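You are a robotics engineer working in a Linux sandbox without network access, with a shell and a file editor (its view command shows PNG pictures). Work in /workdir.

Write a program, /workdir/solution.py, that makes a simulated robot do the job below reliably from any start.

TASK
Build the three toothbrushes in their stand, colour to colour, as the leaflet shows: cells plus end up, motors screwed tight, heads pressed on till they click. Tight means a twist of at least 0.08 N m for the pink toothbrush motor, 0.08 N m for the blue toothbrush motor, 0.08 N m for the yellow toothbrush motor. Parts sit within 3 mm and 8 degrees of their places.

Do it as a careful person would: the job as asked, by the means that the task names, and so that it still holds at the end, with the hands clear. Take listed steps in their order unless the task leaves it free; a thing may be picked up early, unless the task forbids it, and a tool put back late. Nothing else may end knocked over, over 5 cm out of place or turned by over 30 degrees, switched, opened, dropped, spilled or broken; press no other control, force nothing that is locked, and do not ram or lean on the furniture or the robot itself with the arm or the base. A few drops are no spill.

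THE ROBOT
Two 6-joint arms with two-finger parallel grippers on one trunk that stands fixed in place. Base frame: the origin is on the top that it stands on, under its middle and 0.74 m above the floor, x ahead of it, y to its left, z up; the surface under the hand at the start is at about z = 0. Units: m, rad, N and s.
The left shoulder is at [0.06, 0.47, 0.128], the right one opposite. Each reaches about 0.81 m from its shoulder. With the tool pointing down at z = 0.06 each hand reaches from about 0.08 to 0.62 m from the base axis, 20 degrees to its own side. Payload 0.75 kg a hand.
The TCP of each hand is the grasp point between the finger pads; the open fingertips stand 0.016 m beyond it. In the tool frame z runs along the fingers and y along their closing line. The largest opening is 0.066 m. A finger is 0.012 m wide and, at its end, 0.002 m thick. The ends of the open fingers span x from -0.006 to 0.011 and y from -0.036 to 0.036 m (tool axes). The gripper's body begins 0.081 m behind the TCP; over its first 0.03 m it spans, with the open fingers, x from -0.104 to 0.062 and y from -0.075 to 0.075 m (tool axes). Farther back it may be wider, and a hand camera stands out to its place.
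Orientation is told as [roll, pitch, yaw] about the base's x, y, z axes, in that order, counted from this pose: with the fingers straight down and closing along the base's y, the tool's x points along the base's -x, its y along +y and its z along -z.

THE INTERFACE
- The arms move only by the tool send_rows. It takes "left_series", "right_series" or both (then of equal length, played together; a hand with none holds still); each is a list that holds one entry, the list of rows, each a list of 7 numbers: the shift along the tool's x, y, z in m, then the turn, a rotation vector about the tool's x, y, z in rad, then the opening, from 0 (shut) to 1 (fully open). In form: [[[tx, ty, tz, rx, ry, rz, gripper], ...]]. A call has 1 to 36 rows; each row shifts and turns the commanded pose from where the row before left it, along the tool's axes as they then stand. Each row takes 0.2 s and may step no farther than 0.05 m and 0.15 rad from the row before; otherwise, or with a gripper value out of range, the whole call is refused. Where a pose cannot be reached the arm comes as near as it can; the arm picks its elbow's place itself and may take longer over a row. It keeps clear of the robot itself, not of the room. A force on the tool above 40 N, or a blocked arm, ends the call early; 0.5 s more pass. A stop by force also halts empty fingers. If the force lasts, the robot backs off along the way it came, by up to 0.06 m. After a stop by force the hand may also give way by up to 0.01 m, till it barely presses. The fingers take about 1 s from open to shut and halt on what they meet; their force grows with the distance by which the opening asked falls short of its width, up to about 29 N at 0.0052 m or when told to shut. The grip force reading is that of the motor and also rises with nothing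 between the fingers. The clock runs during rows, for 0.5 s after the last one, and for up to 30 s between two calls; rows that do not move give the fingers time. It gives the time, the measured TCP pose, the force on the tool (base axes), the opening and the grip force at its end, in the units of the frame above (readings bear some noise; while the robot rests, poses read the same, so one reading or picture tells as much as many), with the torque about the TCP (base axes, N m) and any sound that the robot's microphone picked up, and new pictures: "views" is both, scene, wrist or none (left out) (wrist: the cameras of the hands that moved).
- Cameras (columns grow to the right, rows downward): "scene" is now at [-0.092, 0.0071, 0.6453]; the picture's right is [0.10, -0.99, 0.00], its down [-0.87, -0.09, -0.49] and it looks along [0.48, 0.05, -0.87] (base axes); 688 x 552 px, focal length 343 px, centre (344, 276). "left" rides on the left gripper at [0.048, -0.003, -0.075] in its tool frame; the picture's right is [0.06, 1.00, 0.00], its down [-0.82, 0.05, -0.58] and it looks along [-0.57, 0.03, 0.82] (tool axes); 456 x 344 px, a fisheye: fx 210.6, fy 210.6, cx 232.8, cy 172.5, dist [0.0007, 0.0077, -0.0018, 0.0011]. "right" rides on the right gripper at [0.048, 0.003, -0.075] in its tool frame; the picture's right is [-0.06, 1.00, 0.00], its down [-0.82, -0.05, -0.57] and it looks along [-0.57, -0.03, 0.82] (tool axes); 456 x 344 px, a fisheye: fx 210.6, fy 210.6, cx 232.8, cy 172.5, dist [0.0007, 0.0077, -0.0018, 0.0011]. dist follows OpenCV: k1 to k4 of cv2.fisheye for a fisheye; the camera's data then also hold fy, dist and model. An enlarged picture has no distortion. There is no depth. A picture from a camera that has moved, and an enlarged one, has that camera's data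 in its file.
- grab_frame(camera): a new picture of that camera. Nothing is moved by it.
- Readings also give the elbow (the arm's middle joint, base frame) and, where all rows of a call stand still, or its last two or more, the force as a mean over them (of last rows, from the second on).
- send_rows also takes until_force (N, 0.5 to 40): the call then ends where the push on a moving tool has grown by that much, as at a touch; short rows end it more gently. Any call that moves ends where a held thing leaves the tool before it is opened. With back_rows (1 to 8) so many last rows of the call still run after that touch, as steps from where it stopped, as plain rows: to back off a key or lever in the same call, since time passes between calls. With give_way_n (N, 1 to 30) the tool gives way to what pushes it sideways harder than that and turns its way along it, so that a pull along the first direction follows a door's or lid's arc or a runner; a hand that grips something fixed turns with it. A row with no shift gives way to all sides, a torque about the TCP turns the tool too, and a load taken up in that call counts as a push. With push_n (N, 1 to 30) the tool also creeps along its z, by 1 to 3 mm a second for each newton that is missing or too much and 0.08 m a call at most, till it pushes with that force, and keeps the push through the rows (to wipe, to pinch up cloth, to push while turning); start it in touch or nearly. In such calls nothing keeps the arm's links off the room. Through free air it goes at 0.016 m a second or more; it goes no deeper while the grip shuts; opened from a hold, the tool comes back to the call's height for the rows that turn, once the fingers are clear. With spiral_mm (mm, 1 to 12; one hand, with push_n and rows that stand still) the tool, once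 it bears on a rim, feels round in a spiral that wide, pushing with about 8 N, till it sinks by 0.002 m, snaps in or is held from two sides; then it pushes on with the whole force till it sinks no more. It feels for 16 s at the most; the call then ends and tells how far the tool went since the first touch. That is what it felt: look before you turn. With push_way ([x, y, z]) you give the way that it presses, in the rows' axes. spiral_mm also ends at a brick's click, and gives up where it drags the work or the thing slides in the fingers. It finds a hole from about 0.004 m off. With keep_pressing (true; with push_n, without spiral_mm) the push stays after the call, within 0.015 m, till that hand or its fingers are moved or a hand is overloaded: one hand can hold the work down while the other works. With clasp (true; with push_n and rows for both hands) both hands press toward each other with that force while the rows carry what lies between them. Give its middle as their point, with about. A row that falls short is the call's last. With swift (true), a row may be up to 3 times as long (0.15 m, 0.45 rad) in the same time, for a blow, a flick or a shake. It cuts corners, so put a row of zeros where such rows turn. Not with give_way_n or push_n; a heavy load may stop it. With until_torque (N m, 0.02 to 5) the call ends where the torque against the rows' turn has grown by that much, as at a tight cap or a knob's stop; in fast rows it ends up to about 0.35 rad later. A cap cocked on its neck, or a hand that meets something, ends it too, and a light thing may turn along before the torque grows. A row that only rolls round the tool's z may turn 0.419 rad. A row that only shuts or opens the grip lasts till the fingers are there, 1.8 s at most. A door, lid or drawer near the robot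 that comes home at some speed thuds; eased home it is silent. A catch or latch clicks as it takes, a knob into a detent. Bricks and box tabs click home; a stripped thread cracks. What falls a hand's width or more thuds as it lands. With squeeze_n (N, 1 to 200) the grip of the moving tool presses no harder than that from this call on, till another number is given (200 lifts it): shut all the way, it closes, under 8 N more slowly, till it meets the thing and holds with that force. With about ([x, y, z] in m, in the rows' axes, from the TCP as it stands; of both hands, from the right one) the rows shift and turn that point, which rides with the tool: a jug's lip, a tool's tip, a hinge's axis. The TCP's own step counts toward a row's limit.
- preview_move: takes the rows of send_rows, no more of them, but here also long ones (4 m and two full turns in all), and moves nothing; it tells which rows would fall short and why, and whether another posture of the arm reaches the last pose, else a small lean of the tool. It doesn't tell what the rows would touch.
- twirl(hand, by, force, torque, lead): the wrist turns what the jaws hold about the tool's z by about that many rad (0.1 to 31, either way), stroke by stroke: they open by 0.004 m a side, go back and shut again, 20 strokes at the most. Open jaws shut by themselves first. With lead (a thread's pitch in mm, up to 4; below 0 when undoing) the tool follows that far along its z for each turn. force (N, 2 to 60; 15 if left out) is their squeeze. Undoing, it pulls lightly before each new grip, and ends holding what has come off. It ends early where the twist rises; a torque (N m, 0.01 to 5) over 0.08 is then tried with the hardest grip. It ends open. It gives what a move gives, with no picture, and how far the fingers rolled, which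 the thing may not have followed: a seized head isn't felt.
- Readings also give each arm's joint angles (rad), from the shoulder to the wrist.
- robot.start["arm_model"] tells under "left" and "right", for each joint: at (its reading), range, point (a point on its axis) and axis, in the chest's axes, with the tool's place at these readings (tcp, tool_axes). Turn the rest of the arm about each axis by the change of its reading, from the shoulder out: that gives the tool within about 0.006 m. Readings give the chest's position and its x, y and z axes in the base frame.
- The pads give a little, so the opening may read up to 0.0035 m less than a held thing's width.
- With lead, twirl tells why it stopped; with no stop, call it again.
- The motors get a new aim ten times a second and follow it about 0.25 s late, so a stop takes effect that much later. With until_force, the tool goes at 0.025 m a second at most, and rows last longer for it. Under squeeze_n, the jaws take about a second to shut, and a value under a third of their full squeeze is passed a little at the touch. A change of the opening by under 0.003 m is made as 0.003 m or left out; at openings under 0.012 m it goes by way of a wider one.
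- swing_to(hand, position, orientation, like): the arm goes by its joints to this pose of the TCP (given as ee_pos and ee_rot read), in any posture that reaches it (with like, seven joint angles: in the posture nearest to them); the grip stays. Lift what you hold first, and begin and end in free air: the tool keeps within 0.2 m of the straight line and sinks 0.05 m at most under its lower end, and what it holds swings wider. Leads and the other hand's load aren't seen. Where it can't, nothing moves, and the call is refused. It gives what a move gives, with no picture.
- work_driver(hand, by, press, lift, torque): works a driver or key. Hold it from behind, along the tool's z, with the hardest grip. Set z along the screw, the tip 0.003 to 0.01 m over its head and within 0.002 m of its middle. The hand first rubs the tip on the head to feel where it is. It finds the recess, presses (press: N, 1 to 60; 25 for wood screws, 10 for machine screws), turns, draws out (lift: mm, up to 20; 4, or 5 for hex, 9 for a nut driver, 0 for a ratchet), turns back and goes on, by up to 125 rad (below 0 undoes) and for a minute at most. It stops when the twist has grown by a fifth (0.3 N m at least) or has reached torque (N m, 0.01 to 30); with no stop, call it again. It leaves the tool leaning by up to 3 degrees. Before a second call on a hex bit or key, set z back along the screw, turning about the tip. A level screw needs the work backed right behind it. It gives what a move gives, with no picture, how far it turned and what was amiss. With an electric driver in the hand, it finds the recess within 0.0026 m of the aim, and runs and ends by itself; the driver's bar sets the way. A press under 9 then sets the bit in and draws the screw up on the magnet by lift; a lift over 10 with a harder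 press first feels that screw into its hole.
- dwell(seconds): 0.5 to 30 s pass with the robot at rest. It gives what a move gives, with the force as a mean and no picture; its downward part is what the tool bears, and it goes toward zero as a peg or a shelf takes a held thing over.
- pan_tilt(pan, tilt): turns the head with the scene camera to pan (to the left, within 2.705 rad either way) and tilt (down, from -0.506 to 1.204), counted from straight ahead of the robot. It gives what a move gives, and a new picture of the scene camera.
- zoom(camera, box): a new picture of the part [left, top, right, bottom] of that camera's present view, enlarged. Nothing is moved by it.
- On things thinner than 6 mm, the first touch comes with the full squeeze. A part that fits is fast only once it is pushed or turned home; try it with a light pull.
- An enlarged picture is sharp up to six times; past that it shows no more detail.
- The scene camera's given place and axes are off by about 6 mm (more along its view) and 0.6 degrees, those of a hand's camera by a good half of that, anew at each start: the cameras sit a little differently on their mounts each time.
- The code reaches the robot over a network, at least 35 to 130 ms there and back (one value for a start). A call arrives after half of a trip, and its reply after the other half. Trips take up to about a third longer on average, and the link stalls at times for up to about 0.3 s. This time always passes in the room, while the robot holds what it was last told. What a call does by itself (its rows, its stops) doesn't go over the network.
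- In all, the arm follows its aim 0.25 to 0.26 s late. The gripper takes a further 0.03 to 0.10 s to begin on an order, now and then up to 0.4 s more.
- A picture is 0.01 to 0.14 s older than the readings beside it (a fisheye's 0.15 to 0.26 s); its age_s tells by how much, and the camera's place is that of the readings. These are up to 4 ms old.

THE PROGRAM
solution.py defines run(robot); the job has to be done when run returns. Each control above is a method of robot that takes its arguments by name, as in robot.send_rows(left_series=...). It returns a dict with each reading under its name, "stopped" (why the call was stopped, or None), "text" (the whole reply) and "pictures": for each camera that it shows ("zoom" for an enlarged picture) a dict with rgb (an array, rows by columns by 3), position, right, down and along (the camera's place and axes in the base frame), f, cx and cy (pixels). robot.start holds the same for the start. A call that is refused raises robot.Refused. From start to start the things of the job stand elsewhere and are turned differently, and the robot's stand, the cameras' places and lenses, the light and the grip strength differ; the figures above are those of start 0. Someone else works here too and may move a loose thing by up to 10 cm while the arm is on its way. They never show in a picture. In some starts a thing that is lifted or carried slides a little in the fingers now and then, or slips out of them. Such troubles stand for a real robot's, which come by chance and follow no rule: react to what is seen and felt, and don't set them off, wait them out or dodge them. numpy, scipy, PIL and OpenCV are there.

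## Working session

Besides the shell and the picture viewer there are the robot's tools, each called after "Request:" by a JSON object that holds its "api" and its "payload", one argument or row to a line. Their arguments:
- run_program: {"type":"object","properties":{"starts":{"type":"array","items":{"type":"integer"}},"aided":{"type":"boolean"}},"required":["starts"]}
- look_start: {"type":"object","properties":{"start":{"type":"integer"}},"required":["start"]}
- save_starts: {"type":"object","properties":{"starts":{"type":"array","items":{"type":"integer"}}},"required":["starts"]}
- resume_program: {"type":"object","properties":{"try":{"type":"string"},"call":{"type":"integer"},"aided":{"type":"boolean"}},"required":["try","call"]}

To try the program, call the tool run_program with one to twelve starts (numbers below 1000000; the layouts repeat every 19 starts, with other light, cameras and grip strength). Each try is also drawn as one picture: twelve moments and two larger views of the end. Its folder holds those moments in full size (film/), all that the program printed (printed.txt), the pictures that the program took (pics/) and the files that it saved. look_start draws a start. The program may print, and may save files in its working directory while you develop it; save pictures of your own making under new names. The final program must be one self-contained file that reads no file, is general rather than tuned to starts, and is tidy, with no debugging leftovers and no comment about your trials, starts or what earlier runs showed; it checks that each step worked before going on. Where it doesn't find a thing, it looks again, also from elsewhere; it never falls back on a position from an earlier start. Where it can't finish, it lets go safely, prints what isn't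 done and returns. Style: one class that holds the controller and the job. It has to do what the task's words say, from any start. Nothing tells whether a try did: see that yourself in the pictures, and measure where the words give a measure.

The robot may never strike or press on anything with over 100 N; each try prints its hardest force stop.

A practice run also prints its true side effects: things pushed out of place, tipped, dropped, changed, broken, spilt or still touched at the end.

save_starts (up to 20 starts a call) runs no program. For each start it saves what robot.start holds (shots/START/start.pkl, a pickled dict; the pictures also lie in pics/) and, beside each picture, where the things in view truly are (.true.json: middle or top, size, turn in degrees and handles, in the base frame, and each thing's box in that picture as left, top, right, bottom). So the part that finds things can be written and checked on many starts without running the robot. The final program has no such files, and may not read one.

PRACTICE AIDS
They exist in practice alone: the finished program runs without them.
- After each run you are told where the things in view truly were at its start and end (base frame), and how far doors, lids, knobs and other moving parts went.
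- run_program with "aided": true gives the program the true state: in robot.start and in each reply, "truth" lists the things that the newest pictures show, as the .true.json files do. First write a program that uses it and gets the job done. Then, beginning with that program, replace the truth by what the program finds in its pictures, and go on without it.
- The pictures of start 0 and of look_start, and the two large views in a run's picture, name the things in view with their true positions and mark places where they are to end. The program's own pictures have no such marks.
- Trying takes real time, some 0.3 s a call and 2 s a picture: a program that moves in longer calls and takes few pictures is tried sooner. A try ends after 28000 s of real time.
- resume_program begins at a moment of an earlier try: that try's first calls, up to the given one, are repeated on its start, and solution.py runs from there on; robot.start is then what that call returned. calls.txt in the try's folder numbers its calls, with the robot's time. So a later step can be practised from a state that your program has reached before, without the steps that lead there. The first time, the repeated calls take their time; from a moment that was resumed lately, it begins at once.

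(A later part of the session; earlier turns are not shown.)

```bash
cd /workdir; cat src/h_handling.py src/i_job.py; cat dev/exp7.py dev/harness.py dev/core.py
```

```text
    # Handling --------------------------------------------------------------------------------------------------------

    def inspect(self, arm, part):
        """Measures a loose part from where the hand is; if it has gone, searches the hand camera's whole view."""
        views = self.look(arm, corners(part, part.pose))
        upright = part.pose[2, 2] > 0.9
        if self.refit(part, views, pose_spread(part, part.pose, 0.004, *((0.0005, 0.01) if upright else (0.003, 0.1)), 0.15), 0.55):
            return
        spots = part.pose[:2, 3] + lattice(*[np.arange(-0.16, 0.16, 0.004)] * 2)
        weigh_colours(views)
        self.find_parts(views, [part], spots)
        if part.pose is None:
            raise RuntimeError(f'the {part.name} is not where it was')

    def take(self, move):
        """Picks the part up; gives False, with the hand empty, if a closer look calls for a new plan."""
        arm, part, planned = move.arm, move.part, move.part.pose
        back = frame(-move.backoff * Z)
        arm.grip = (move.width + SPARE_OPENINGS[-1]) / FULL_OPENING
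        self.travel(arm, joints_for(arm, planned @ move.grasp @ back), still=2)
        self.inspect(arm, part)
        change = offset(part.pose @ move.grasp, planned @ move.grasp)
        if norm(change[:3]) > (0.006 if move.cost < EASY_COST else 0.002) or norm(change[3:]) > 0.12:
            return False
        tool = part.pose @ move.grasp
        arm.grip = roomy_opening(arm, tool, move.width, self.obstacles([part])) / FULL_OPENING
        self.slide(arm, tool @ back)
        self.slide(arm, tool @ frame(-max(move.backoff - 0.018, 0.02) * Z))
        self.settle(arm, tool @ frame(-max(move.backoff - 0.018, 0.02) * Z), 0.0012)
        self.slide(arm, tool @ frame(-0.004 * Z), 0.01)
        self.trace('  near', d=offset(tool_pose(arm), tool @ frame(-0.004 * Z)) * 1000, op=arm.opening * 1000)
        self.slide(arm, tool)
        miss, opening = self.settle(arm, tool), arm.opening
        self.trace('  at', d=offset(tool_pose(arm), tool) * 1000)
        if miss < 0.003:
            self.set_grip(arm, 0)
        self.trace('  shut', op=arm.opening * 1000, d=offset(tool_pose(arm), tool) * 1000)
        if miss >= 0.003 or not -0.006 < arm.opening - move.width < 0.002:
            self.set_grip(arm, opening)
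            arm.trim = np.zeros(6)
            self.slide(arm, tool @ back)
            return False
        held = inverse(tool_pose(arm)) @ part.pose
        middle = apply(held, apply(move.grasp, PAD_X * X)[2] * Z)
        arm.load, part.pose = Record(part=part, pose=shifted(held, -middle[1] * Y), width=move.width), None
        self.slide(arm, shifted(tool_pose(arm), 0.03 * Z))
        return True

    def hold_at(self, arm, pose):
        """The tool's pose that brings the held part to this pose."""
        if arm.opening < arm.load.width - 0.006:
            raise RuntimeError(f'the {arm.load.part.name} has slipped out of the fingers')
        return pose @ inverse(arm.load.pose)

    def let_go(self, arm, backoff):
        part, tool = arm.load.part, tool_pose(arm)
        self.set_grip(arm, roomy_opening(arm, tool, arm.load.width, self.obstacles()))
        part.pose, arm.load = tool @ arm.load.pose, None
        self.trace('  opened', d=offset(tool_pose(arm), tool) * 1000)
        self.slide(arm, tool @ frame(-backoff * Z), still=2)

    def set_down(self, move):
        """Sets the held part down at the move's goal."""
        arm, part = move.arm, move.part
        self.travel(arm, joints_for(arm, self.hold_at(arm, shifted(move.goal, 0.02 * Z))), still=2)
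        self.measure_load(arm, self.look(arm, corners(part, tool_pose(arm) @ arm.load.pose)))
        self.slide(arm, self.hold_at(arm, shifted(move.goal, 0.005 * Z)))
        self.slide(arm, self.hold_at(arm, shifted(move.goal, 0.002 * Z)))
        self.slide(arm, self.hold_at(arm, shifted(move.goal, -0.0005 * Z)), trim=False)
        self.trace('  down', d=offset(tool_pose(arm) @ arm.load.pose, move.goal) * 1000)
        self.let_go(arm, move.backoff)
        self.inspect(arm, part)

    def find_mouth(self, arm, pocket):
        """Measures the held part and what it goes into or onto; gives the middle of that thing's mouth."""
        part = arm.load.part
        mouth = over_pocket(pocket, part.form.mouth)[:3, 3]
        views = self.look(arm, np.vstack([corners(part, tool_pose(arm) @ arm.load.pose), circle(0.013, mouth[2] - 0.025, mouth)]))
        self.measure_load(arm, views)
        base = next((other for other in self.parts if other.pocket == pocket and other.kind == part.form.base), None)
        if base is None:
            return mouth
        views[-1].covers = views[-1].covers + [(part.shapes, tool_pose(arm) @ arm.load.pose)]
        self.refit(base, views, stack_spread(base.pose, 0.0005), 0.35)
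        return apply(base.pose, (mouth[2] - base.pose[2, 3]) * Z)

    def lower(self, arm, goal, height):
        """Lowers the held part in short steps to this height; tells whether it got there."""
        while True:
            foot = foot_slopes(arm)[0]
            step = max(height, foot[2] - 0.009)
            reply = self.slide(arm, self.hold_at(arm, frame([*goal[:2, 3], step]) @ frame(axes=goal[:3, :3])), 0.006, trim=False)
            lag = foot_slopes(arm)[0][2] - step
            self.trace('  lower', z=step * 1000, d=(foot_slopes(arm)[0] - [*goal[:2, 3], step]) * 1000, F=np.array(reply[arm.name + '_contact_force']))
            if lag > 0.004 or step == height:
                return lag + step - height < 0.004

    def seat(self, move):
        """Brings the held part to its pocket and into its seat, feeling round for the mouth if it does not go in."""
        arm, part, form = move.arm, move.part, move.part.form
        goal = shifted(move.goal, (form.mouth + 0.012 - move.goal[2, 3]) * Z)
        self.travel(arm, joints_for(arm, self.hold_at(arm, goal)), still=2)
        for aside in 0.0012 * np.array([0 * X, 0 * X, X, -X, Y, -Y, X + Y, -X - Y, X - Y, Y - X]):
            for _ in range(2):
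                goal[:3, 3] = self.find_mouth(arm, move.pocket) + aside
                tool = self.hold_at(arm, shifted(goal, 0.005 * Z))
                far = norm(offset(tool, tool_pose(arm))[3:]) > 0.05 or form.capture < 0.002
                self.slide(arm, tool, still=2 * far)
                if not far:
                    break
            self.line_up(arm, goal[:3, 3], form.capture / 5)
            self.sink(arm, form.mouth - 0.002)
            self.sink(arm, form.mouth - 0.005)
            self.trace('  sunk', d=(foot_slopes(arm)[0] - goal[:3, 3]) * 1000)
            if foot_slopes(arm)[0][2] < form.mouth - 0.0025 and self.lower(arm, goal, form.seat + 0.006 * (part.kind == 'head')):
                break
            self.slide(arm, self.hold_at(arm, shifted(goal, 0.008 * Z)), still=2)
        else:
            raise RuntimeError(f'the {part.name} does not go in')
        if part.kind == 'head':
            part.done = self.press(arm, goal)
        self.let_go(arm, move.backoff)
        part.pocket = move.pocket
        self.refit(part, self.look(arm, corners(part, part.pose)), stack_spread(part.pose, 0.004))
        part.done = part.done or part.kind not in ('motor', 'head')

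    def press(self, arm, goal):
        """Presses the held head down, harder step by step, till it clicks; then takes the load off the arm."""
        trim, clicked = arm.trim, False
        for _ in range(12):
            goal = frame([*goal[:2, 3], foot_slopes(arm)[0][2] - 0.002], goal[:3, :3])
            reply = self.slide(arm, self.hold_at(arm, goal), 0.002)
            clicked = 'click' in reply['text']
            self.trace('  press', at=foot_slopes(arm)[0] * 1000, F=np.array(reply[arm.name + '_contact_force']), x=self.extra(reply), trim=arm.trim * 1000)
            if clicked or reply[arm.name + '_contact_force'][2] > 33:
                break
        arm.trim = trim
        self.slide(arm, tool_pose(arm), trim=False)
        return clicked

    def screw(self, motor):
        """Turns the motor down on its handle till the twist tells that it is tight."""
        grasps = np.array([frame(0.038 * Z, rotation(spin * Z) @ TOOL_DOWN) for spin in SPINS])
        tools, opening = frame(motor.pose[:3, 3]) @ grasps, 0.036
        costs = [rate_stations(arm, tools, opening, np.full(len(tools), 0.065), 0, self.obstacles([motor]))
                 + np.abs(joints_for(arm, tools)[:, 5]) / 10 for arm in self.arms]
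        number, spin = np.unravel_index(np.argmin(costs), np.shape(costs))
        arm = self.arms[number]
        self.trace('SCREW', arm=arm.name, cost=np.min(costs))
        arm.grip = opening / FULL_OPENING
        self.travel(arm, joints_for(arm, tools[spin] @ frame(-0.065 * Z)), still=2)
        self.refit(motor, self.look(arm, corners(motor, motor.pose)), stack_spread(motor.pose, 0.002))
        tool = frame(apply(motor.pose, 0.029 * Z) + 0.009 * Z, tools[spin, :3, :3])
        self.slide(arm, tool @ frame(-0.045 * Z))
        self.slide(arm, tool)
        self.settle(arm, tool)
        for _ in range(3):
            reply = self.note(self.robot.twirl(hand=arm.name, by=25, force=15, torque=0.11, lead=2))
            self.trace('twirled', d=offset(tool_pose(arm), tool) * 1000, op=arm.opening * 1000, x=self.extra(reply), text=reply['text'][:300])
            if reply['fingers rolled'] < 20:
                break
        arm.aim, arm.grip = arm.read + lead(arm, arm.read) + arm.trim, opening / FULL_OPENING
        self.slide(arm, shifted(tool_pose(arm), 0.075 * Z))
        self.align_aim(arm)
        self.slide(arm, tool @ frame(-0.07 * Z), still=2)
        motor.pose = shifted(motor.pose, (motor.form.home - motor.pose[2, 3]) * Z)
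        self.refit(motor, self.look(arm, corners(motor, motor.pose)), stack_spread(motor.pose, 0.004))
        motor.done = True

    # Deciding --------------------------------------------------------------------------------------------------------

    def open_pockets(self, part):
        filled = [other.pocket for other in self.parts if other.kind == part.kind]
        return [pocket for pocket in POCKET_Y if pocket not in filled and part.colour in (pocket, PURPLE)]

    def obstacles_later(self, part):
        """What may be in the part's way when its turn comes: the steps before it and its own in the other pockets."""
        earlier = KINDS[:KINDS.index(part.kind)]
        seats = [(kind, pocket) for pocket in POCKET_Y for kind in earlier + [part.kind] * (part.colour not in (pocket, PURPLE))]
        return (self.obstacles([part] + [other for other in self.parts if other.kind in earlier])
                + [piece for kind, pocket in seats for piece in part_obstacles(FORMS[kind], over_pocket(pocket, FORMS[kind].home))])

    def choose_move(self, kind):
        """The next move of this step, or None. A part that the work would shut in is first laid out in the open."""
        moves = []
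        for part in self.known_parts():
            if part.pocket is not None:
                continue
            pockets, now, later = self.open_pockets(part), self.obstacles([part]), self.obstacles_later(part)
            move, taking = plan_direct(self.arms, part, pockets, later)
            cost_later = min(move.cost, 20)
            if part.kind == kind:
                move, _ = plan_direct(self.arms, part, pockets, now)
                if move.cost > EASY_COST:
                    move = plan_detour(self.arms, part, pockets, now, later, min(move.cost - 0.3, 15)) or move
                moves.append((move.cost - 2 * max(cost_later - move.cost, 0), move))
            elif move.cost > EASY_COST:
                if min(rate_grasps(arm, part, part.pose, now).min() for arm in self.arms) < taking - 0.3:
                    move = plan_detour(self.arms, part, pockets, now, later, min(move.cost - 0.3, 15))
                    moves += [(move.cost - 100, move)] if move else []
        return min((pair for pair in moves if np.isfinite(pair[1].cost)), key=lambda pair: pair[0], default=(0, None))[1]

    # The job ---------------------------------------------------------------------------------------------------------

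    def prepare(self):
        for arm in self.arms:
            self.align_aim(arm)
            self.calibrate_eye(arm)
        for arm in self.arms:
            self.follow(arm, [swing(true_joints(arm), rest_joints(arm))], still=2)

    def advance(self, kind):
        """Does the next thing that this step of the leaflet needs."""
        for part in self.parts:
            if part.kind == 'motor' and part.pocket is not None and not part.done:
                return self.screw(part)
        move = self.choose_move(kind)
        if move is None:
            raise RuntimeError(f'no {kind} can be reached')
        self.trace('MOVE', part=move.part.name, arm=move.arm.name, cost=move.cost, lean=np.degrees(np.arccos(-move.grasp[2, 2])), w=move.width * 1000, pocket=move.pocket, goal=move.goal[:3, 3] * 1000)
        if self.take(move):
            (self.set_down if move.pocket is None else self.seat)(move)

import sys; sys.path.insert(0,'/workdir/dev')
from harness import *
import traceback
class E(Dev):
    def open_pockets(s,part): return [s.only] if s.only in super().open_pockets(part) else []
    def known_loose(s): pass
    def choose_move(s,kind):
        P=[p for p in s.known_parts() if p.kind==kind and p.pocket is None and p.colour in(s.only,PURPLE)]
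        M=[]
        for p in P:
            now=s.obstacles([p]); m,_=plan_direct(s.arms,p,[s.only],now)
            if m.cost>EASY_COST and kind!='cell': m=plan_detour(s.arms,p,[s.only],now,now,min(m.cost-.3,15)) or m
            M.append(m)
        m=min(M,key=lambda m:m.cost); return m if np.isfinite(m.cost) else None
    def go(s):
        if s.t<0.01:
            s.prepare(); s.survey(); s.only=int(s.robot.start['left_ee_pos'][0]*1e4)%3; print('colour',s.only,getattr(s,'standtruth',0))
        for kind in KINDS:
            for n in range(6):
                if any(p.kind==kind and p.done for p in s.parts): break
                s.checkpoint(kind); s.advance(kind)
            if kind=='head': break
def run(robot):
    b=make(E,robot)
    try: b.go()
    except Exception: print(traceback.format_exc()[-600:])
"""dev wrapper: trace, log, checkpoints, replay"""
from core import *
from lib import Logger,load
import time,pickle,json
from PIL import Image
def fmt(v):
    return np.array2string(v,precision=1,separator=' ').replace('\n','') if isinstance(v,np.ndarray) else f'{v:.3g}' if isinstance(v,float) else str(v)
class Replay:
    class Refused(Exception): pass
    def __init__(s,run,first=0,check=True):
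        s.run=run; s.L={e[0]:e for e in load(run)}; s._n=first; s.check=check
        s.nums=sorted({int(f.split('/')[-1].split('_')[0]) for f in glob.glob(run+'/pics/[0-9]*.png')}); s.start=s.reply(first)
    def reply(s,n):
        r=dict(s.L[n][3]); P={}
        for c,p in r['pictures'].items(): P[c]=dict(p,rgb=np.array(Image.open(f'{s.run}/pics/{s.nums[r["pic"]]:03d}_{c}.png').convert('RGB')))
        r['pictures']=P; return r
    def __getattr__(s,name):
        def g(**kw):
            s._n+=1
            if s._n not in s.L: raise EOFError(s._n)
            if s.L[s._n][1]!=name: raise EOFError(f'diverged at {s._n}: {name} vs {s.L[s._n][1]}')
            return s.reply(s._n)
        return g
class Dev(ToothbrushBuilder):
    def __init__(s,robot,log=None,state=None):
        s.log=log or open('trace.txt','w'); s.t=0; s.npic=0; s.truth={}; s.live=not isinstance(robot,Replay) and not hasattr(type(robot),'mock'); s.cpu0=time.process_time()
        robot=Logger(robot) if s.live else robot
        if state is None: super().__init__(robot)
        else: s.__dict__.update(state); s.robot=robot; s.note(robot.start)
    def checkpoint(s,what=''):
        if s.live:
            s.note(s.robot.dwell(seconds=0.5)); os.makedirs('ck',exist_ok=True)
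            pickle.dump({k:v for k,v in s.__dict__.items() if k not in('robot','log','live','cpu0','last')},open(f'ck/{s.robot._n}_{s.t:.2f}.pkl','wb'))
        else: s.note(s.robot.dwell(seconds=0.5))
        s.trace('CHECKPOINT',what=what,cpu=time.process_time()-s.cpu0)
    def note(s,reply):
        s.t=reply['t']; s.last=reply
        if reply.get('stopped'): s.trace('STOP',why=reply['stopped'])
        return super().note(reply)
    def grab(s,camera):
        r=s.robot.grab_frame(camera=camera); p=r['pictures'][camera]; s.truth=r.get('truth',[])
        for t in s.truth:
            if 'pink bristled' in t['name'] and not hasattr(s,'B'): s.B=frame((t['centre'][0]+0.002,t['centre'][1]+0.191,0))
        return make_view(p,s.gains[camera],told_pose(p))
    def true(s,p):
        C=[t for t in s.truth if t['name'].endswith(p.kind) and (p.kind=='cell' or t['name'].startswith(COLOUR_NAMES[p.colour]))]
        if not C or not hasattr(s,'B'): return '?'
        c=apply(p.pose,p.form.length/2*Z); t=min(C,key=lambda t:norm(apply(inverse(s.B),t['centre'])-c))
        return f"{fmt(apply(inverse(s.B),t['centre'])*1000)}y{t['yaw']}t{t['tilt']}"
    def trace(s,label,views=None,shapes=None,pose=None,true=None,**kw):
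        if label=='cand' and not getattr(s,'verbose',0): return
        if true is not None: kw['mid']=apply(pose,true.form.length/2*Z)*1000; kw['spin']=np.degrees(np.arctan2(pose[1,0],pose[0,0])); kw['tilt']=np.degrees(np.arccos(min(pose[2,2],1))); kw['true']=s.true(true); kw.pop('at',0)
        if views:
            s.npic+=1; cv2.imwrite(f'f{s.npic:03d}_{label}.jpg',drawfit(views[-1],shapes,pose,1)); kw['pic']=s.npic
        print(f'{s.t:6.1f} #{getattr(s.robot,"_n",0) if hasattr(s,"robot") else 0}',label,' '.join(f'{k}={fmt(v)}' for k,v in kw.items()),file=s.log,flush=True)
    def send(s,arm,rows,**kw):
        before=arm.read; r=super().send(arm,rows,**kw)
        if s.extra(r)!={'stopped':None}: s.trace('EXTRA',x=s.extra(r))
        if s.live:
            with open('moves.pkl','ab') as f: pickle.dump((arm.name,before,arm.read,arm.aim,arm.way.copy(),len(rows),kw,links(arm,arm.read).loads,r['stopped']),f)
        return r
    def extra(s,r): return {k:v for k,v in r.items() if not k.startswith(('left_','right_','chest','head')) and k not in('t','text','truth','pictures')}
    def part(s,name): return [p for p in s.parts if p.name==name][0]
def make(cls,robot):
    if robot.start['t']<0.01: return cls(robot)
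    C=[]
    for f in glob.glob('/workdir/runs/*/ck/*.pkl'):
        if abs(float(f.split('_')[-1][:-4])-robot.start['t'])<0.006: C.append(f)
    print('resuming from',C)
    return cls(robot,state=pickle.load(open(sorted(C)[-1],'rb')))
"""dev access to the pieces in src/"""
import glob,sys,os
sys.path.insert(0,'/workdir/dev')
_src=''.join(open(f).read() for f in sorted(glob.glob('/workdir/src/[a-z]_*.py')))
open('/workdir/v/built.py','w').write(_src)
exec(compile(_src,'/workdir/v/built.py','exec'))
np.set_printoptions(precision=2,suppress=True,linewidth=200)
def drawfit(view,shapes,pose,scale=2,im=None,covers=(),colour=(0,255,0),spacing=2):
    if im is None: im=cv2.resize((np.clip(view.rgb,0,1)**0.8*255).astype(np.uint8)[...,::-1],None,fx=scale,fy=scale,interpolation=cv2.INTER_CUBIC).copy()
    rows=outline(view,shapes,pose,covers,spacing)
    for p in (project(view,apply(pose,rows[:,:3]))+0.5)*scale: 
        x,y=int(p[0]),int(p[1])
        if 0<=x<im.shape[1] and 0<=y<im.shape[0]: im[y,x]=colour; im[y,max(x-1,0)]=colour
    return im
def pics(run):
    from lib import load
    L=load(run); fs=sorted(glob.glob(run+'/pics/*.png')); nums=sorted({f.split('/')[-1][:3] for f in fs if '_' in f})
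    E=[e for e in L if e[3]['pictures']]
    return L,[(e,{c:f'{run}/pics/{n}_{c}.png' for c in e[3]['pictures']}) for e,n in zip(E,nums)]
```

```bash
cd /workdir; cat src/f_search.py; cat dev/lib.py dev/mock.py | head -150
```

```text
# ---------------------------------------------------------------------------------------------------------------------
# Searching: points of known colour are tried at many poses, and the best poses are fitted to the edges

LEAFLET_FACE = frame(axes=rotation((0.47 - np.pi / 2) * Y))
LEAFLET = [mark(apply(LEAFLET_FACE, rectangle((0, 0.297), (-0.21, 0.21), 0)), LEAFLET_FACE[:3, 2], WHITE, WOOD),
           solid(apply(LEAFLET_FACE, block((0, 0.297), (-0.21, 0.21), (-0.004, -0.002), ANY).points), WHITE, WOOD)]


def probes(*groups):
    """Joins groups of (points, colour, weight) into one set of probes; a weight below 0 rules that colour out."""
    return Record(points=np.vstack([points for points, _, _ in groups]),
                  colours=np.concatenate([np.full(len(points), colour) for points, colour, _ in groups]),
                  weights=np.concatenate([np.full(len(points), weight / len(points)) for points, _, weight in groups]))


def board_probes():
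    rim = np.vstack([lattice([-1, 1], np.linspace(-0.9, 0.9, 6)), lattice([-0.6, 0, 0.6], [-1, 1])])
    inside, outside = (np.column_stack([rim * (BOARD_HALF + way), np.full(len(rim), 0.01)]) for way in (-0.012, 0.016))
    labels = [([(-0.021, y, STAND_TOP), (-0.030, y, 0.035)], colour, 0.1) for colour, y in POCKET_Y.items()]
    return probes((inside, GREEN, 0.35), (outside, WOOD, 0.35), *labels)


def leaflet_probes():
    inside = np.vstack([lattice([0.01], np.linspace(-0.2, 0.2, 9), [0]), lattice([0.03, 0.06, 0.09], [-0.2, 0.2], [0])])
    outside = np.vstack([lattice([-0.012], np.linspace(-0.2, 0.2, 9), [0]), lattice([0.01, 0.04], [-0.225, 0.225], [0])])
    return probes((apply(LEAFLET_FACE, inside), WHITE, 0.7), (apply(LEAFLET_FACE, outside), WOOD, 0.3))


def part_probes(part):
    groups = []
    for colour, weight in ((part.colour, 1.0), (WHITE, 0.5)):
        shapes = [shape for shape in part.shapes if shape.colour == colour and shape.planes is not None]
        for shape in shapes:
            corners = lattice([-1, 1], [-1, 1], [-1, 0, 1] if np.ptp(shape.points[:, 2]) > 0.02 else [0])
            points = shape.centre + corners * np.ptp(shape.points, axis=0) * [0.22, 0.22, 0.4]
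            groups.append((points, colour, weight / len(shapes)))
    if part.kind == 'ring':
        groups.append((circle(0.017, 0.004, sides=6), part.colour, -1.0))
    return probes(*groups)


def weigh_colours(views):
    """Notes for each view how much each pixel speaks for each colour or, showing board or table, against it."""
    for view in views:
        shares = colour_shares(view.rgb)[1:-1, 1:-1]
        background = shares[..., GREEN] + shares[..., WOOD]
        shares[..., [GREEN, WOOD]] *= 2
        view.evidence = np.pad(shares - background[..., None], [(1, 1), (1, 1), (0, 0)])
        blank([view], view.covers)


def blank(views, covers):
    """Takes the pixels that show these known things out of the evidence."""
    for view in views:
        columns, rows = (np.arange(1, size, 3) for size in view.size)
        far = view.pose[:3, 3] + 2 * rays(view, lattice(columns, rows))
        mask = covered(view, far, covers).reshape(len(columns), len(rows)).T.astype(np.uint8)
        mask = cv2.resize(mask, view.size.tolist(), interpolation=cv2.INTER_NEAREST)
        view.evidence[cv2.dilate(mask, np.ones((3, 3), np.uint8)) > 0] = 0


def support(views, points, colours):
    """The evidence, summed over the views, that the points have these colours."""
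    total = np.zeros(points.shape[:-1])
    for view in views:
        pixels = np.rint(np.clip(project(view, points), 0, view.size - 1)).astype(int)
        total += view.evidence[pixels[..., 1], pixels[..., 0], colours]
    return total


def likeliest(views, probe, poses, count, apart):
    """The poses with the most evidence whose probes lie at least so far apart from each other's on average."""
    points = probe.points @ np.swapaxes(poses[:, :3, :3], 1, 2) + poses[:, None, :3, 3]
    scores = np.maximum(support(views, points, probe.colours), np.where(probe.weights < 0, 0, -np.inf)) @ probe.weights
    order, chosen = np.argsort(-scores)[:np.sum(scores > max(0.5 * scores.max(initial=0), 0.2))], []
    while len(order) and len(chosen) < count:
        chosen.append(poses[order[0]])
        order = order[norm(points[order] - points[order[0]]).mean(axis=1) > apart]
    return chosen


def flat_poses(xs, ys, yaws):
    places = lattice(xs, ys, yaws)
    poses = np.tile(np.eye(4), (len(places), 1, 1))
    poses[:, :2, 3], poses[:, :3, :3] = places[:, :2], turns(Z, places[:, 2])
    return poses


def flattened(pose):
    return frame(pose[:3, 3] * [1, 1, 0], rotation(np.arctan2(pose[1, 0], pose[0, 0]) * Z))


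def find_board(view):
    """The board's pose in the frame in which the view is posed, or None."""
    poses = flat_poses(np.arange(0.10, 0.45, 0.012), np.arange(-0.25, 0.25, 0.012), np.arange(-0.9, 0.91, 0.06))
    spread = np.diag([0.02, 0.02, 0.012, 0.02, 0.02, 0.05]) ** 2
    weigh_colours([view])
    fits = [fit([view], BOARD, pose, spread, (16, 10, 6, 3, 2)) for pose in likeliest([view], board_probes(), poses, 3, 0.02)]
    best = max(fits, key=lambda found: found.hits, default=None)
    return best.pose if best and best.hits > 60 and best.share > 0.3 else None


def find_leaflet(views):
    poses = flat_poses(np.arange(0.10, 0.3, 0.006), np.arange(-0.2, 0.2, 0.008), np.arange(-0.3, 0.31, 0.05))
    spread = np.diag([0.01, 0.01, 0.0005, 0.001, 0.001, 0.03]) ** 2
    for pose in likeliest(views, leaflet_probes(), poses, 1, 0):
        return fit(views, LEAFLET[:1], pose, spread, (8, 4, 2), [(BOARD, np.eye(4))], 8).pose


def coloured_spots(views, colour, spots, heights):
    """Which of the spots have something of this colour over them."""
    points = standing(spots)[:, :3, 3] + np.multiply.outer(heights, Z)[:, None]
    return support(views, points, colour).max(axis=0) > 0.25


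def find_clutter(views):
    """Heaps of the parts' colours that are far larger than any part, as circles (middle, radius) that fill them."""
    xs, ys, heaps = np.arange(-0.3, 0.35, 0.005), np.arange(-0.6, 0.6, 0.005), []
    spots = lattice(xs, ys)
    for colour in COLOUR_NAMES:
        mask = coloured_spots(views, colour, spots, [0.025]).reshape(len(xs), len(ys)).astype(np.uint8)
        mask = cv2.morphologyEx(mask, cv2.MORPH_CLOSE, np.ones((3, 3), np.uint8))
        depth = 0.005 * cv2.distanceTransform(np.pad(mask, 1), cv2.DIST_L2, 5)[1:-1, 1:-1].ravel()
        while depth.max() > 0.032:
            heaps.append((spots[depth.argmax()], depth.max()))
            depth[norm(spots - heaps[-1][0]) < depth.max()] = 0
    return heaps


def resting_poses(part, spots):
    """The poses, standing and lying, that put the part's colour over these spots."""
    form = part.form
    height = next(shape.centre[2] for shape in part.shapes if shape.colour == part.colour)
    spins = [frame(axes=rotation(spin * Z)) for spin in SPINS[:form.symmetry:2]]
    upright = [standing(spots) @ spin for spin in spins]
    flat = [lying(form, spots + (form.length / 2 - height) * np.array([np.cos(heading), np.sin(heading)]), heading)
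            for heading in SPINS]
    return np.concatenate(upright), np.concatenate([poses @ spin for poses in flat for spin in spins[::3]])


def pose_spread(part, pose, shift, height, tilt, turn):
    """The covariance of a resting part's pose; it tilts and turns about its middle, and spins only if that shows."""
    axis, lever = pose[:3, 2], np.eye(6)
    lever[:3, 3:] = cross(np.eye(3), -part.form.length / 2 * axis).T
    across = np.eye(3) - np.outer(axis, axis)
    spread = np.diag([shift, shift, height, 0, 0, 0]) ** 2
    spread[3:, 3:] = (across @ np.diag([tilt, tilt, turn]) ** 2 @ across
                      + np.outer(axis, axis) * (turn if part.form.symmetry > 1 else 1e-4) ** 2)
    return lever @ spread @ lever.T


def stack_spread(pose, height):
    """The covariance of the pose of a part in the stand: it leans with its handle, which has some play in its pocket."""
    lever = np.eye(6)
    lever[:3, 3:] = cross(np.eye(3), (pose[2, 3] - 0.038) * Z).T
    return lever @ np.diag([0.001, 0.001, height, 0.03, 0.03, 0.03]) ** 2 @ lever.T


def find_candidates(views, part, spots, covers, count):
    """Fits of the part at the likeliest poses over these spots."""
    spots = spots[coloured_spots(views, part.colour, spots, [0.004, 0.012, 0.021, 0.03])]
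    fits = []
    for poses, height, tilt in zip(resting_poses(part, spots), (0.001, 0.003), (0.01, 0.15)):
        for pose in likeliest(views, part_probes(part), poses, count, 0.018):
            spread = pose_spread(part, pose, 0.005, height, tilt, 0.25)
            fits.append(fit(views, part.shapes, pose, spread, (10, 6, 3, 2), covers, 4))
    return fits


def fit_spin(views, part, found, covers, spins):
    """Fits a part whose section is not round again from these further spins, and gives the best of the fits."""
    if part.form.symmetry == 1:
        return found
    starts = [found.pose @ frame(axes=rotation(spin * Z)) for spin in spins]
    return max([found] + [fit(views, part.shapes, start, pose_spread(part, start, 0.001, 0.0005, 0.01, 0.2), (4, 3, 2), covers, 4)
                          for start in starts], key=lambda result: result.hits)
import numpy as np, time, pickle
from scipy.spatial.transform import Rotation as Rot
np.set_printoptions(precision=4,suppress=True,linewidth=200)
R0=np.diag([-1.,1,-1])
def pose(r,h):
    T=np.eye(4); T[:3,3]=r[h+'_ee_pos']; T[:3,:3]=Rot.from_euler('xyz',r[h+'_ee_rot']).as_matrix()@R0
    return T
def mk(p,yaw=0,tilt=0,side=0):
    T=np.eye(4); T[:3,3]=p
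    T[:3,:3]=Rot.from_euler('ZYX',[yaw,tilt,side],degrees=True).as_matrix()@R0
    return T
class Logger:
    def __init__(s,robot):
        s._r=robot; s.start=robot.start; s.Refused=robot.Refused; s._f=open('log.pkl','wb'); s._n=0; s._t0=time.time(); s._p=0
        s._dump('start',{},robot.start)
    def _dump(s,name,kw,r):
        d={k:v for k,v in r.items() if k!='pictures'}
        d['pictures']={c:{k:v for k,v in p.items() if k!='rgb'} for c,p in r.get('pictures',{}).items()}
        if d['pictures']:
            d['pic']=s._p; s._p+=1
        pickle.dump((s._n,name,kw,d,time.time()-s._t0),s._f); s._f.flush()
    def __getattr__(s,name):
        f=getattr(s._r,name)
        def g(**kw):
            s._n+=1
            r=f(**kw); s._dump(name,kw,r); return r
        return g
def load(run):
    out=[]
    with open(run+'/log.pkl','rb') as f:
        while True:
            try: out.append(pickle.load(f))
            except Exception: break
    return out
class Bot:
    def __init__(s,robot):
        s.r=Logger(robot); s.last=robot.start
        s.cmd={h:pose(s.last,h) for h in('left','right')}; s.grip={'left':1,'right':1}
    def rows(s,h,T,n=None):
        A=s.cmd[h]; d=T[:3,3]-A[:3,3]; w=Rot.from_matrix(A[:3,:3].T@T[:3,:3]).as_rotvec()
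        m=int(max(1,np.ceil(np.linalg.norm(d)/0.045),np.ceil(np.linalg.norm(w)/0.145)))
        if n is None: return m
        out=[]
        for i in range(n):
            R=A[:3,:3]@Rot.from_rotvec(w*i/n).as_matrix()
            out.append([*map(float,R.T@d/n),*map(float,w/n),float(s.grip[h])])
        s.cmd[h]=T.copy()
        return out
    def move(s,n=None,kw={},**goal):
        n=n or max(s.rows(h,T) for h,T in goal.items())
        s.last=s.r.send_rows(**{h+'_series':[s.rows(h,T,n)] for h,T in goal.items()},**kw)
        return s.last
"""logic test without the simulator: perfect arms, fits that return their start"""
import sys; sys.path.insert(0,'/workdir/dev')
import core,harness,io,importlib
from harness import *
from q2 import survey_run
class Mock:
    mock=True
    class Refused(Exception): pass
    def __init__(s,k):
        s.R=Replay(survey_run(k)); s.start=s.R.start; s.T={h:tool_reading(s.start,h) for h in('left','right')}; s.op={'left':.066,'right':.066}; s.t=1; s._n=0; s.b=None; s.pics=0
    def reply(s,**x):
        r=dict(t=s.t,stopped=None,text='click',pictures={},**x); s._n+=1
        for h,T in s.T.items():
            a=[a for a in s.b.arms if a.name==h][0] if s.b else None
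            if a: q=solve_joints(a,T); T=links(a,q-lead(a,q)).tool
            r[h+'_ee_pos']=T[:3,3]; r[h+'_ee_rot']=Rotation.from_matrix(T[:3,:3]@TOOL_DOWN).as_euler('xyz'); r[h+'_opening']=s.op[h]; r[h+'_contact_force']=[0,0,0]; r[h+'_ft_torque']=[0,0,0]
        return r
    def send_rows(s,**kw):
        for h in s.T:
            for row in kw.get(h+'_series',[[]])[0]:
                if norm(np.array(row[:3]))>.05 or norm(np.array(row[3:6]))>.15: raise s.Refused(str(row))
                s.T[h]=s.T[h]@frame(row[:3],rotation(row[3:6])); s.op[h]=row[6]*.066 or s.b.mw-.0015; s.t+=.2
        s.t+=.6; return s.reply()
    def swing_to(s,hand,position,orientation): s.T[hand]=frame(position,Rotation.from_euler('xyz',orientation).as_matrix()@TOOL_DOWN); return s.reply()
    def dwell(s,seconds): return s.reply()
    def twirl(s,**kw): s.t+=90; return s.reply(**{'fingers rolled':10})
    def grab_frame(s,camera): s.pics+=1; return dict(pictures={camera:s.start['pictures'][camera]})
    def zoom(s,camera,box): s.pics+=1; return dict(pictures={'zoom':s.start['pictures'][camera]})
def fakefit(views,shapes,start,spread,*a,**k): return Record(pose=start.copy(),information=np.zeros((6,6)),hits=100,share=.9,seen=[])
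core.fit=fakefit
mod=importlib.import_module(sys.argv[1])
class M(mod.E):
    def take(s,m): s.mw=m.width; return super().take(m)
    def trace(s,label,views=None,shapes=None,pose=None,true=None,**kw): super().trace(label,**kw)
    def survey(s): pass
os.chdir('/workdir/v')
for k in map(int,sys.argv[2:]):
    R=Mock(k); st=pickle.load(open(f'state_{k}.pkl','rb')); b=M(R,open(f'mock_{k}.txt','w')); R.b=b; t0=time.process_time()
    b.surroundings=st['surroundings']; b.covers=st['covers']; b.only=k%3
    for a,o in zip(b.arms,st['arms']): a.base,a.errors,a.spread=o.base,o.errors,o.spread
    for p,o in zip(b.parts,st['parts']): p.pose=o.pose
    try: b.prepare(); b.go()
    except Exception as e: import traceback; print(traceback.format_exc()[-700:])
    print(k,f't={R.t:.0f} calls={R._n} pics={R.pics} cpu={time.process_time()-t0:.0f}',sum(p.done for p in b.parts),flush=True)
```

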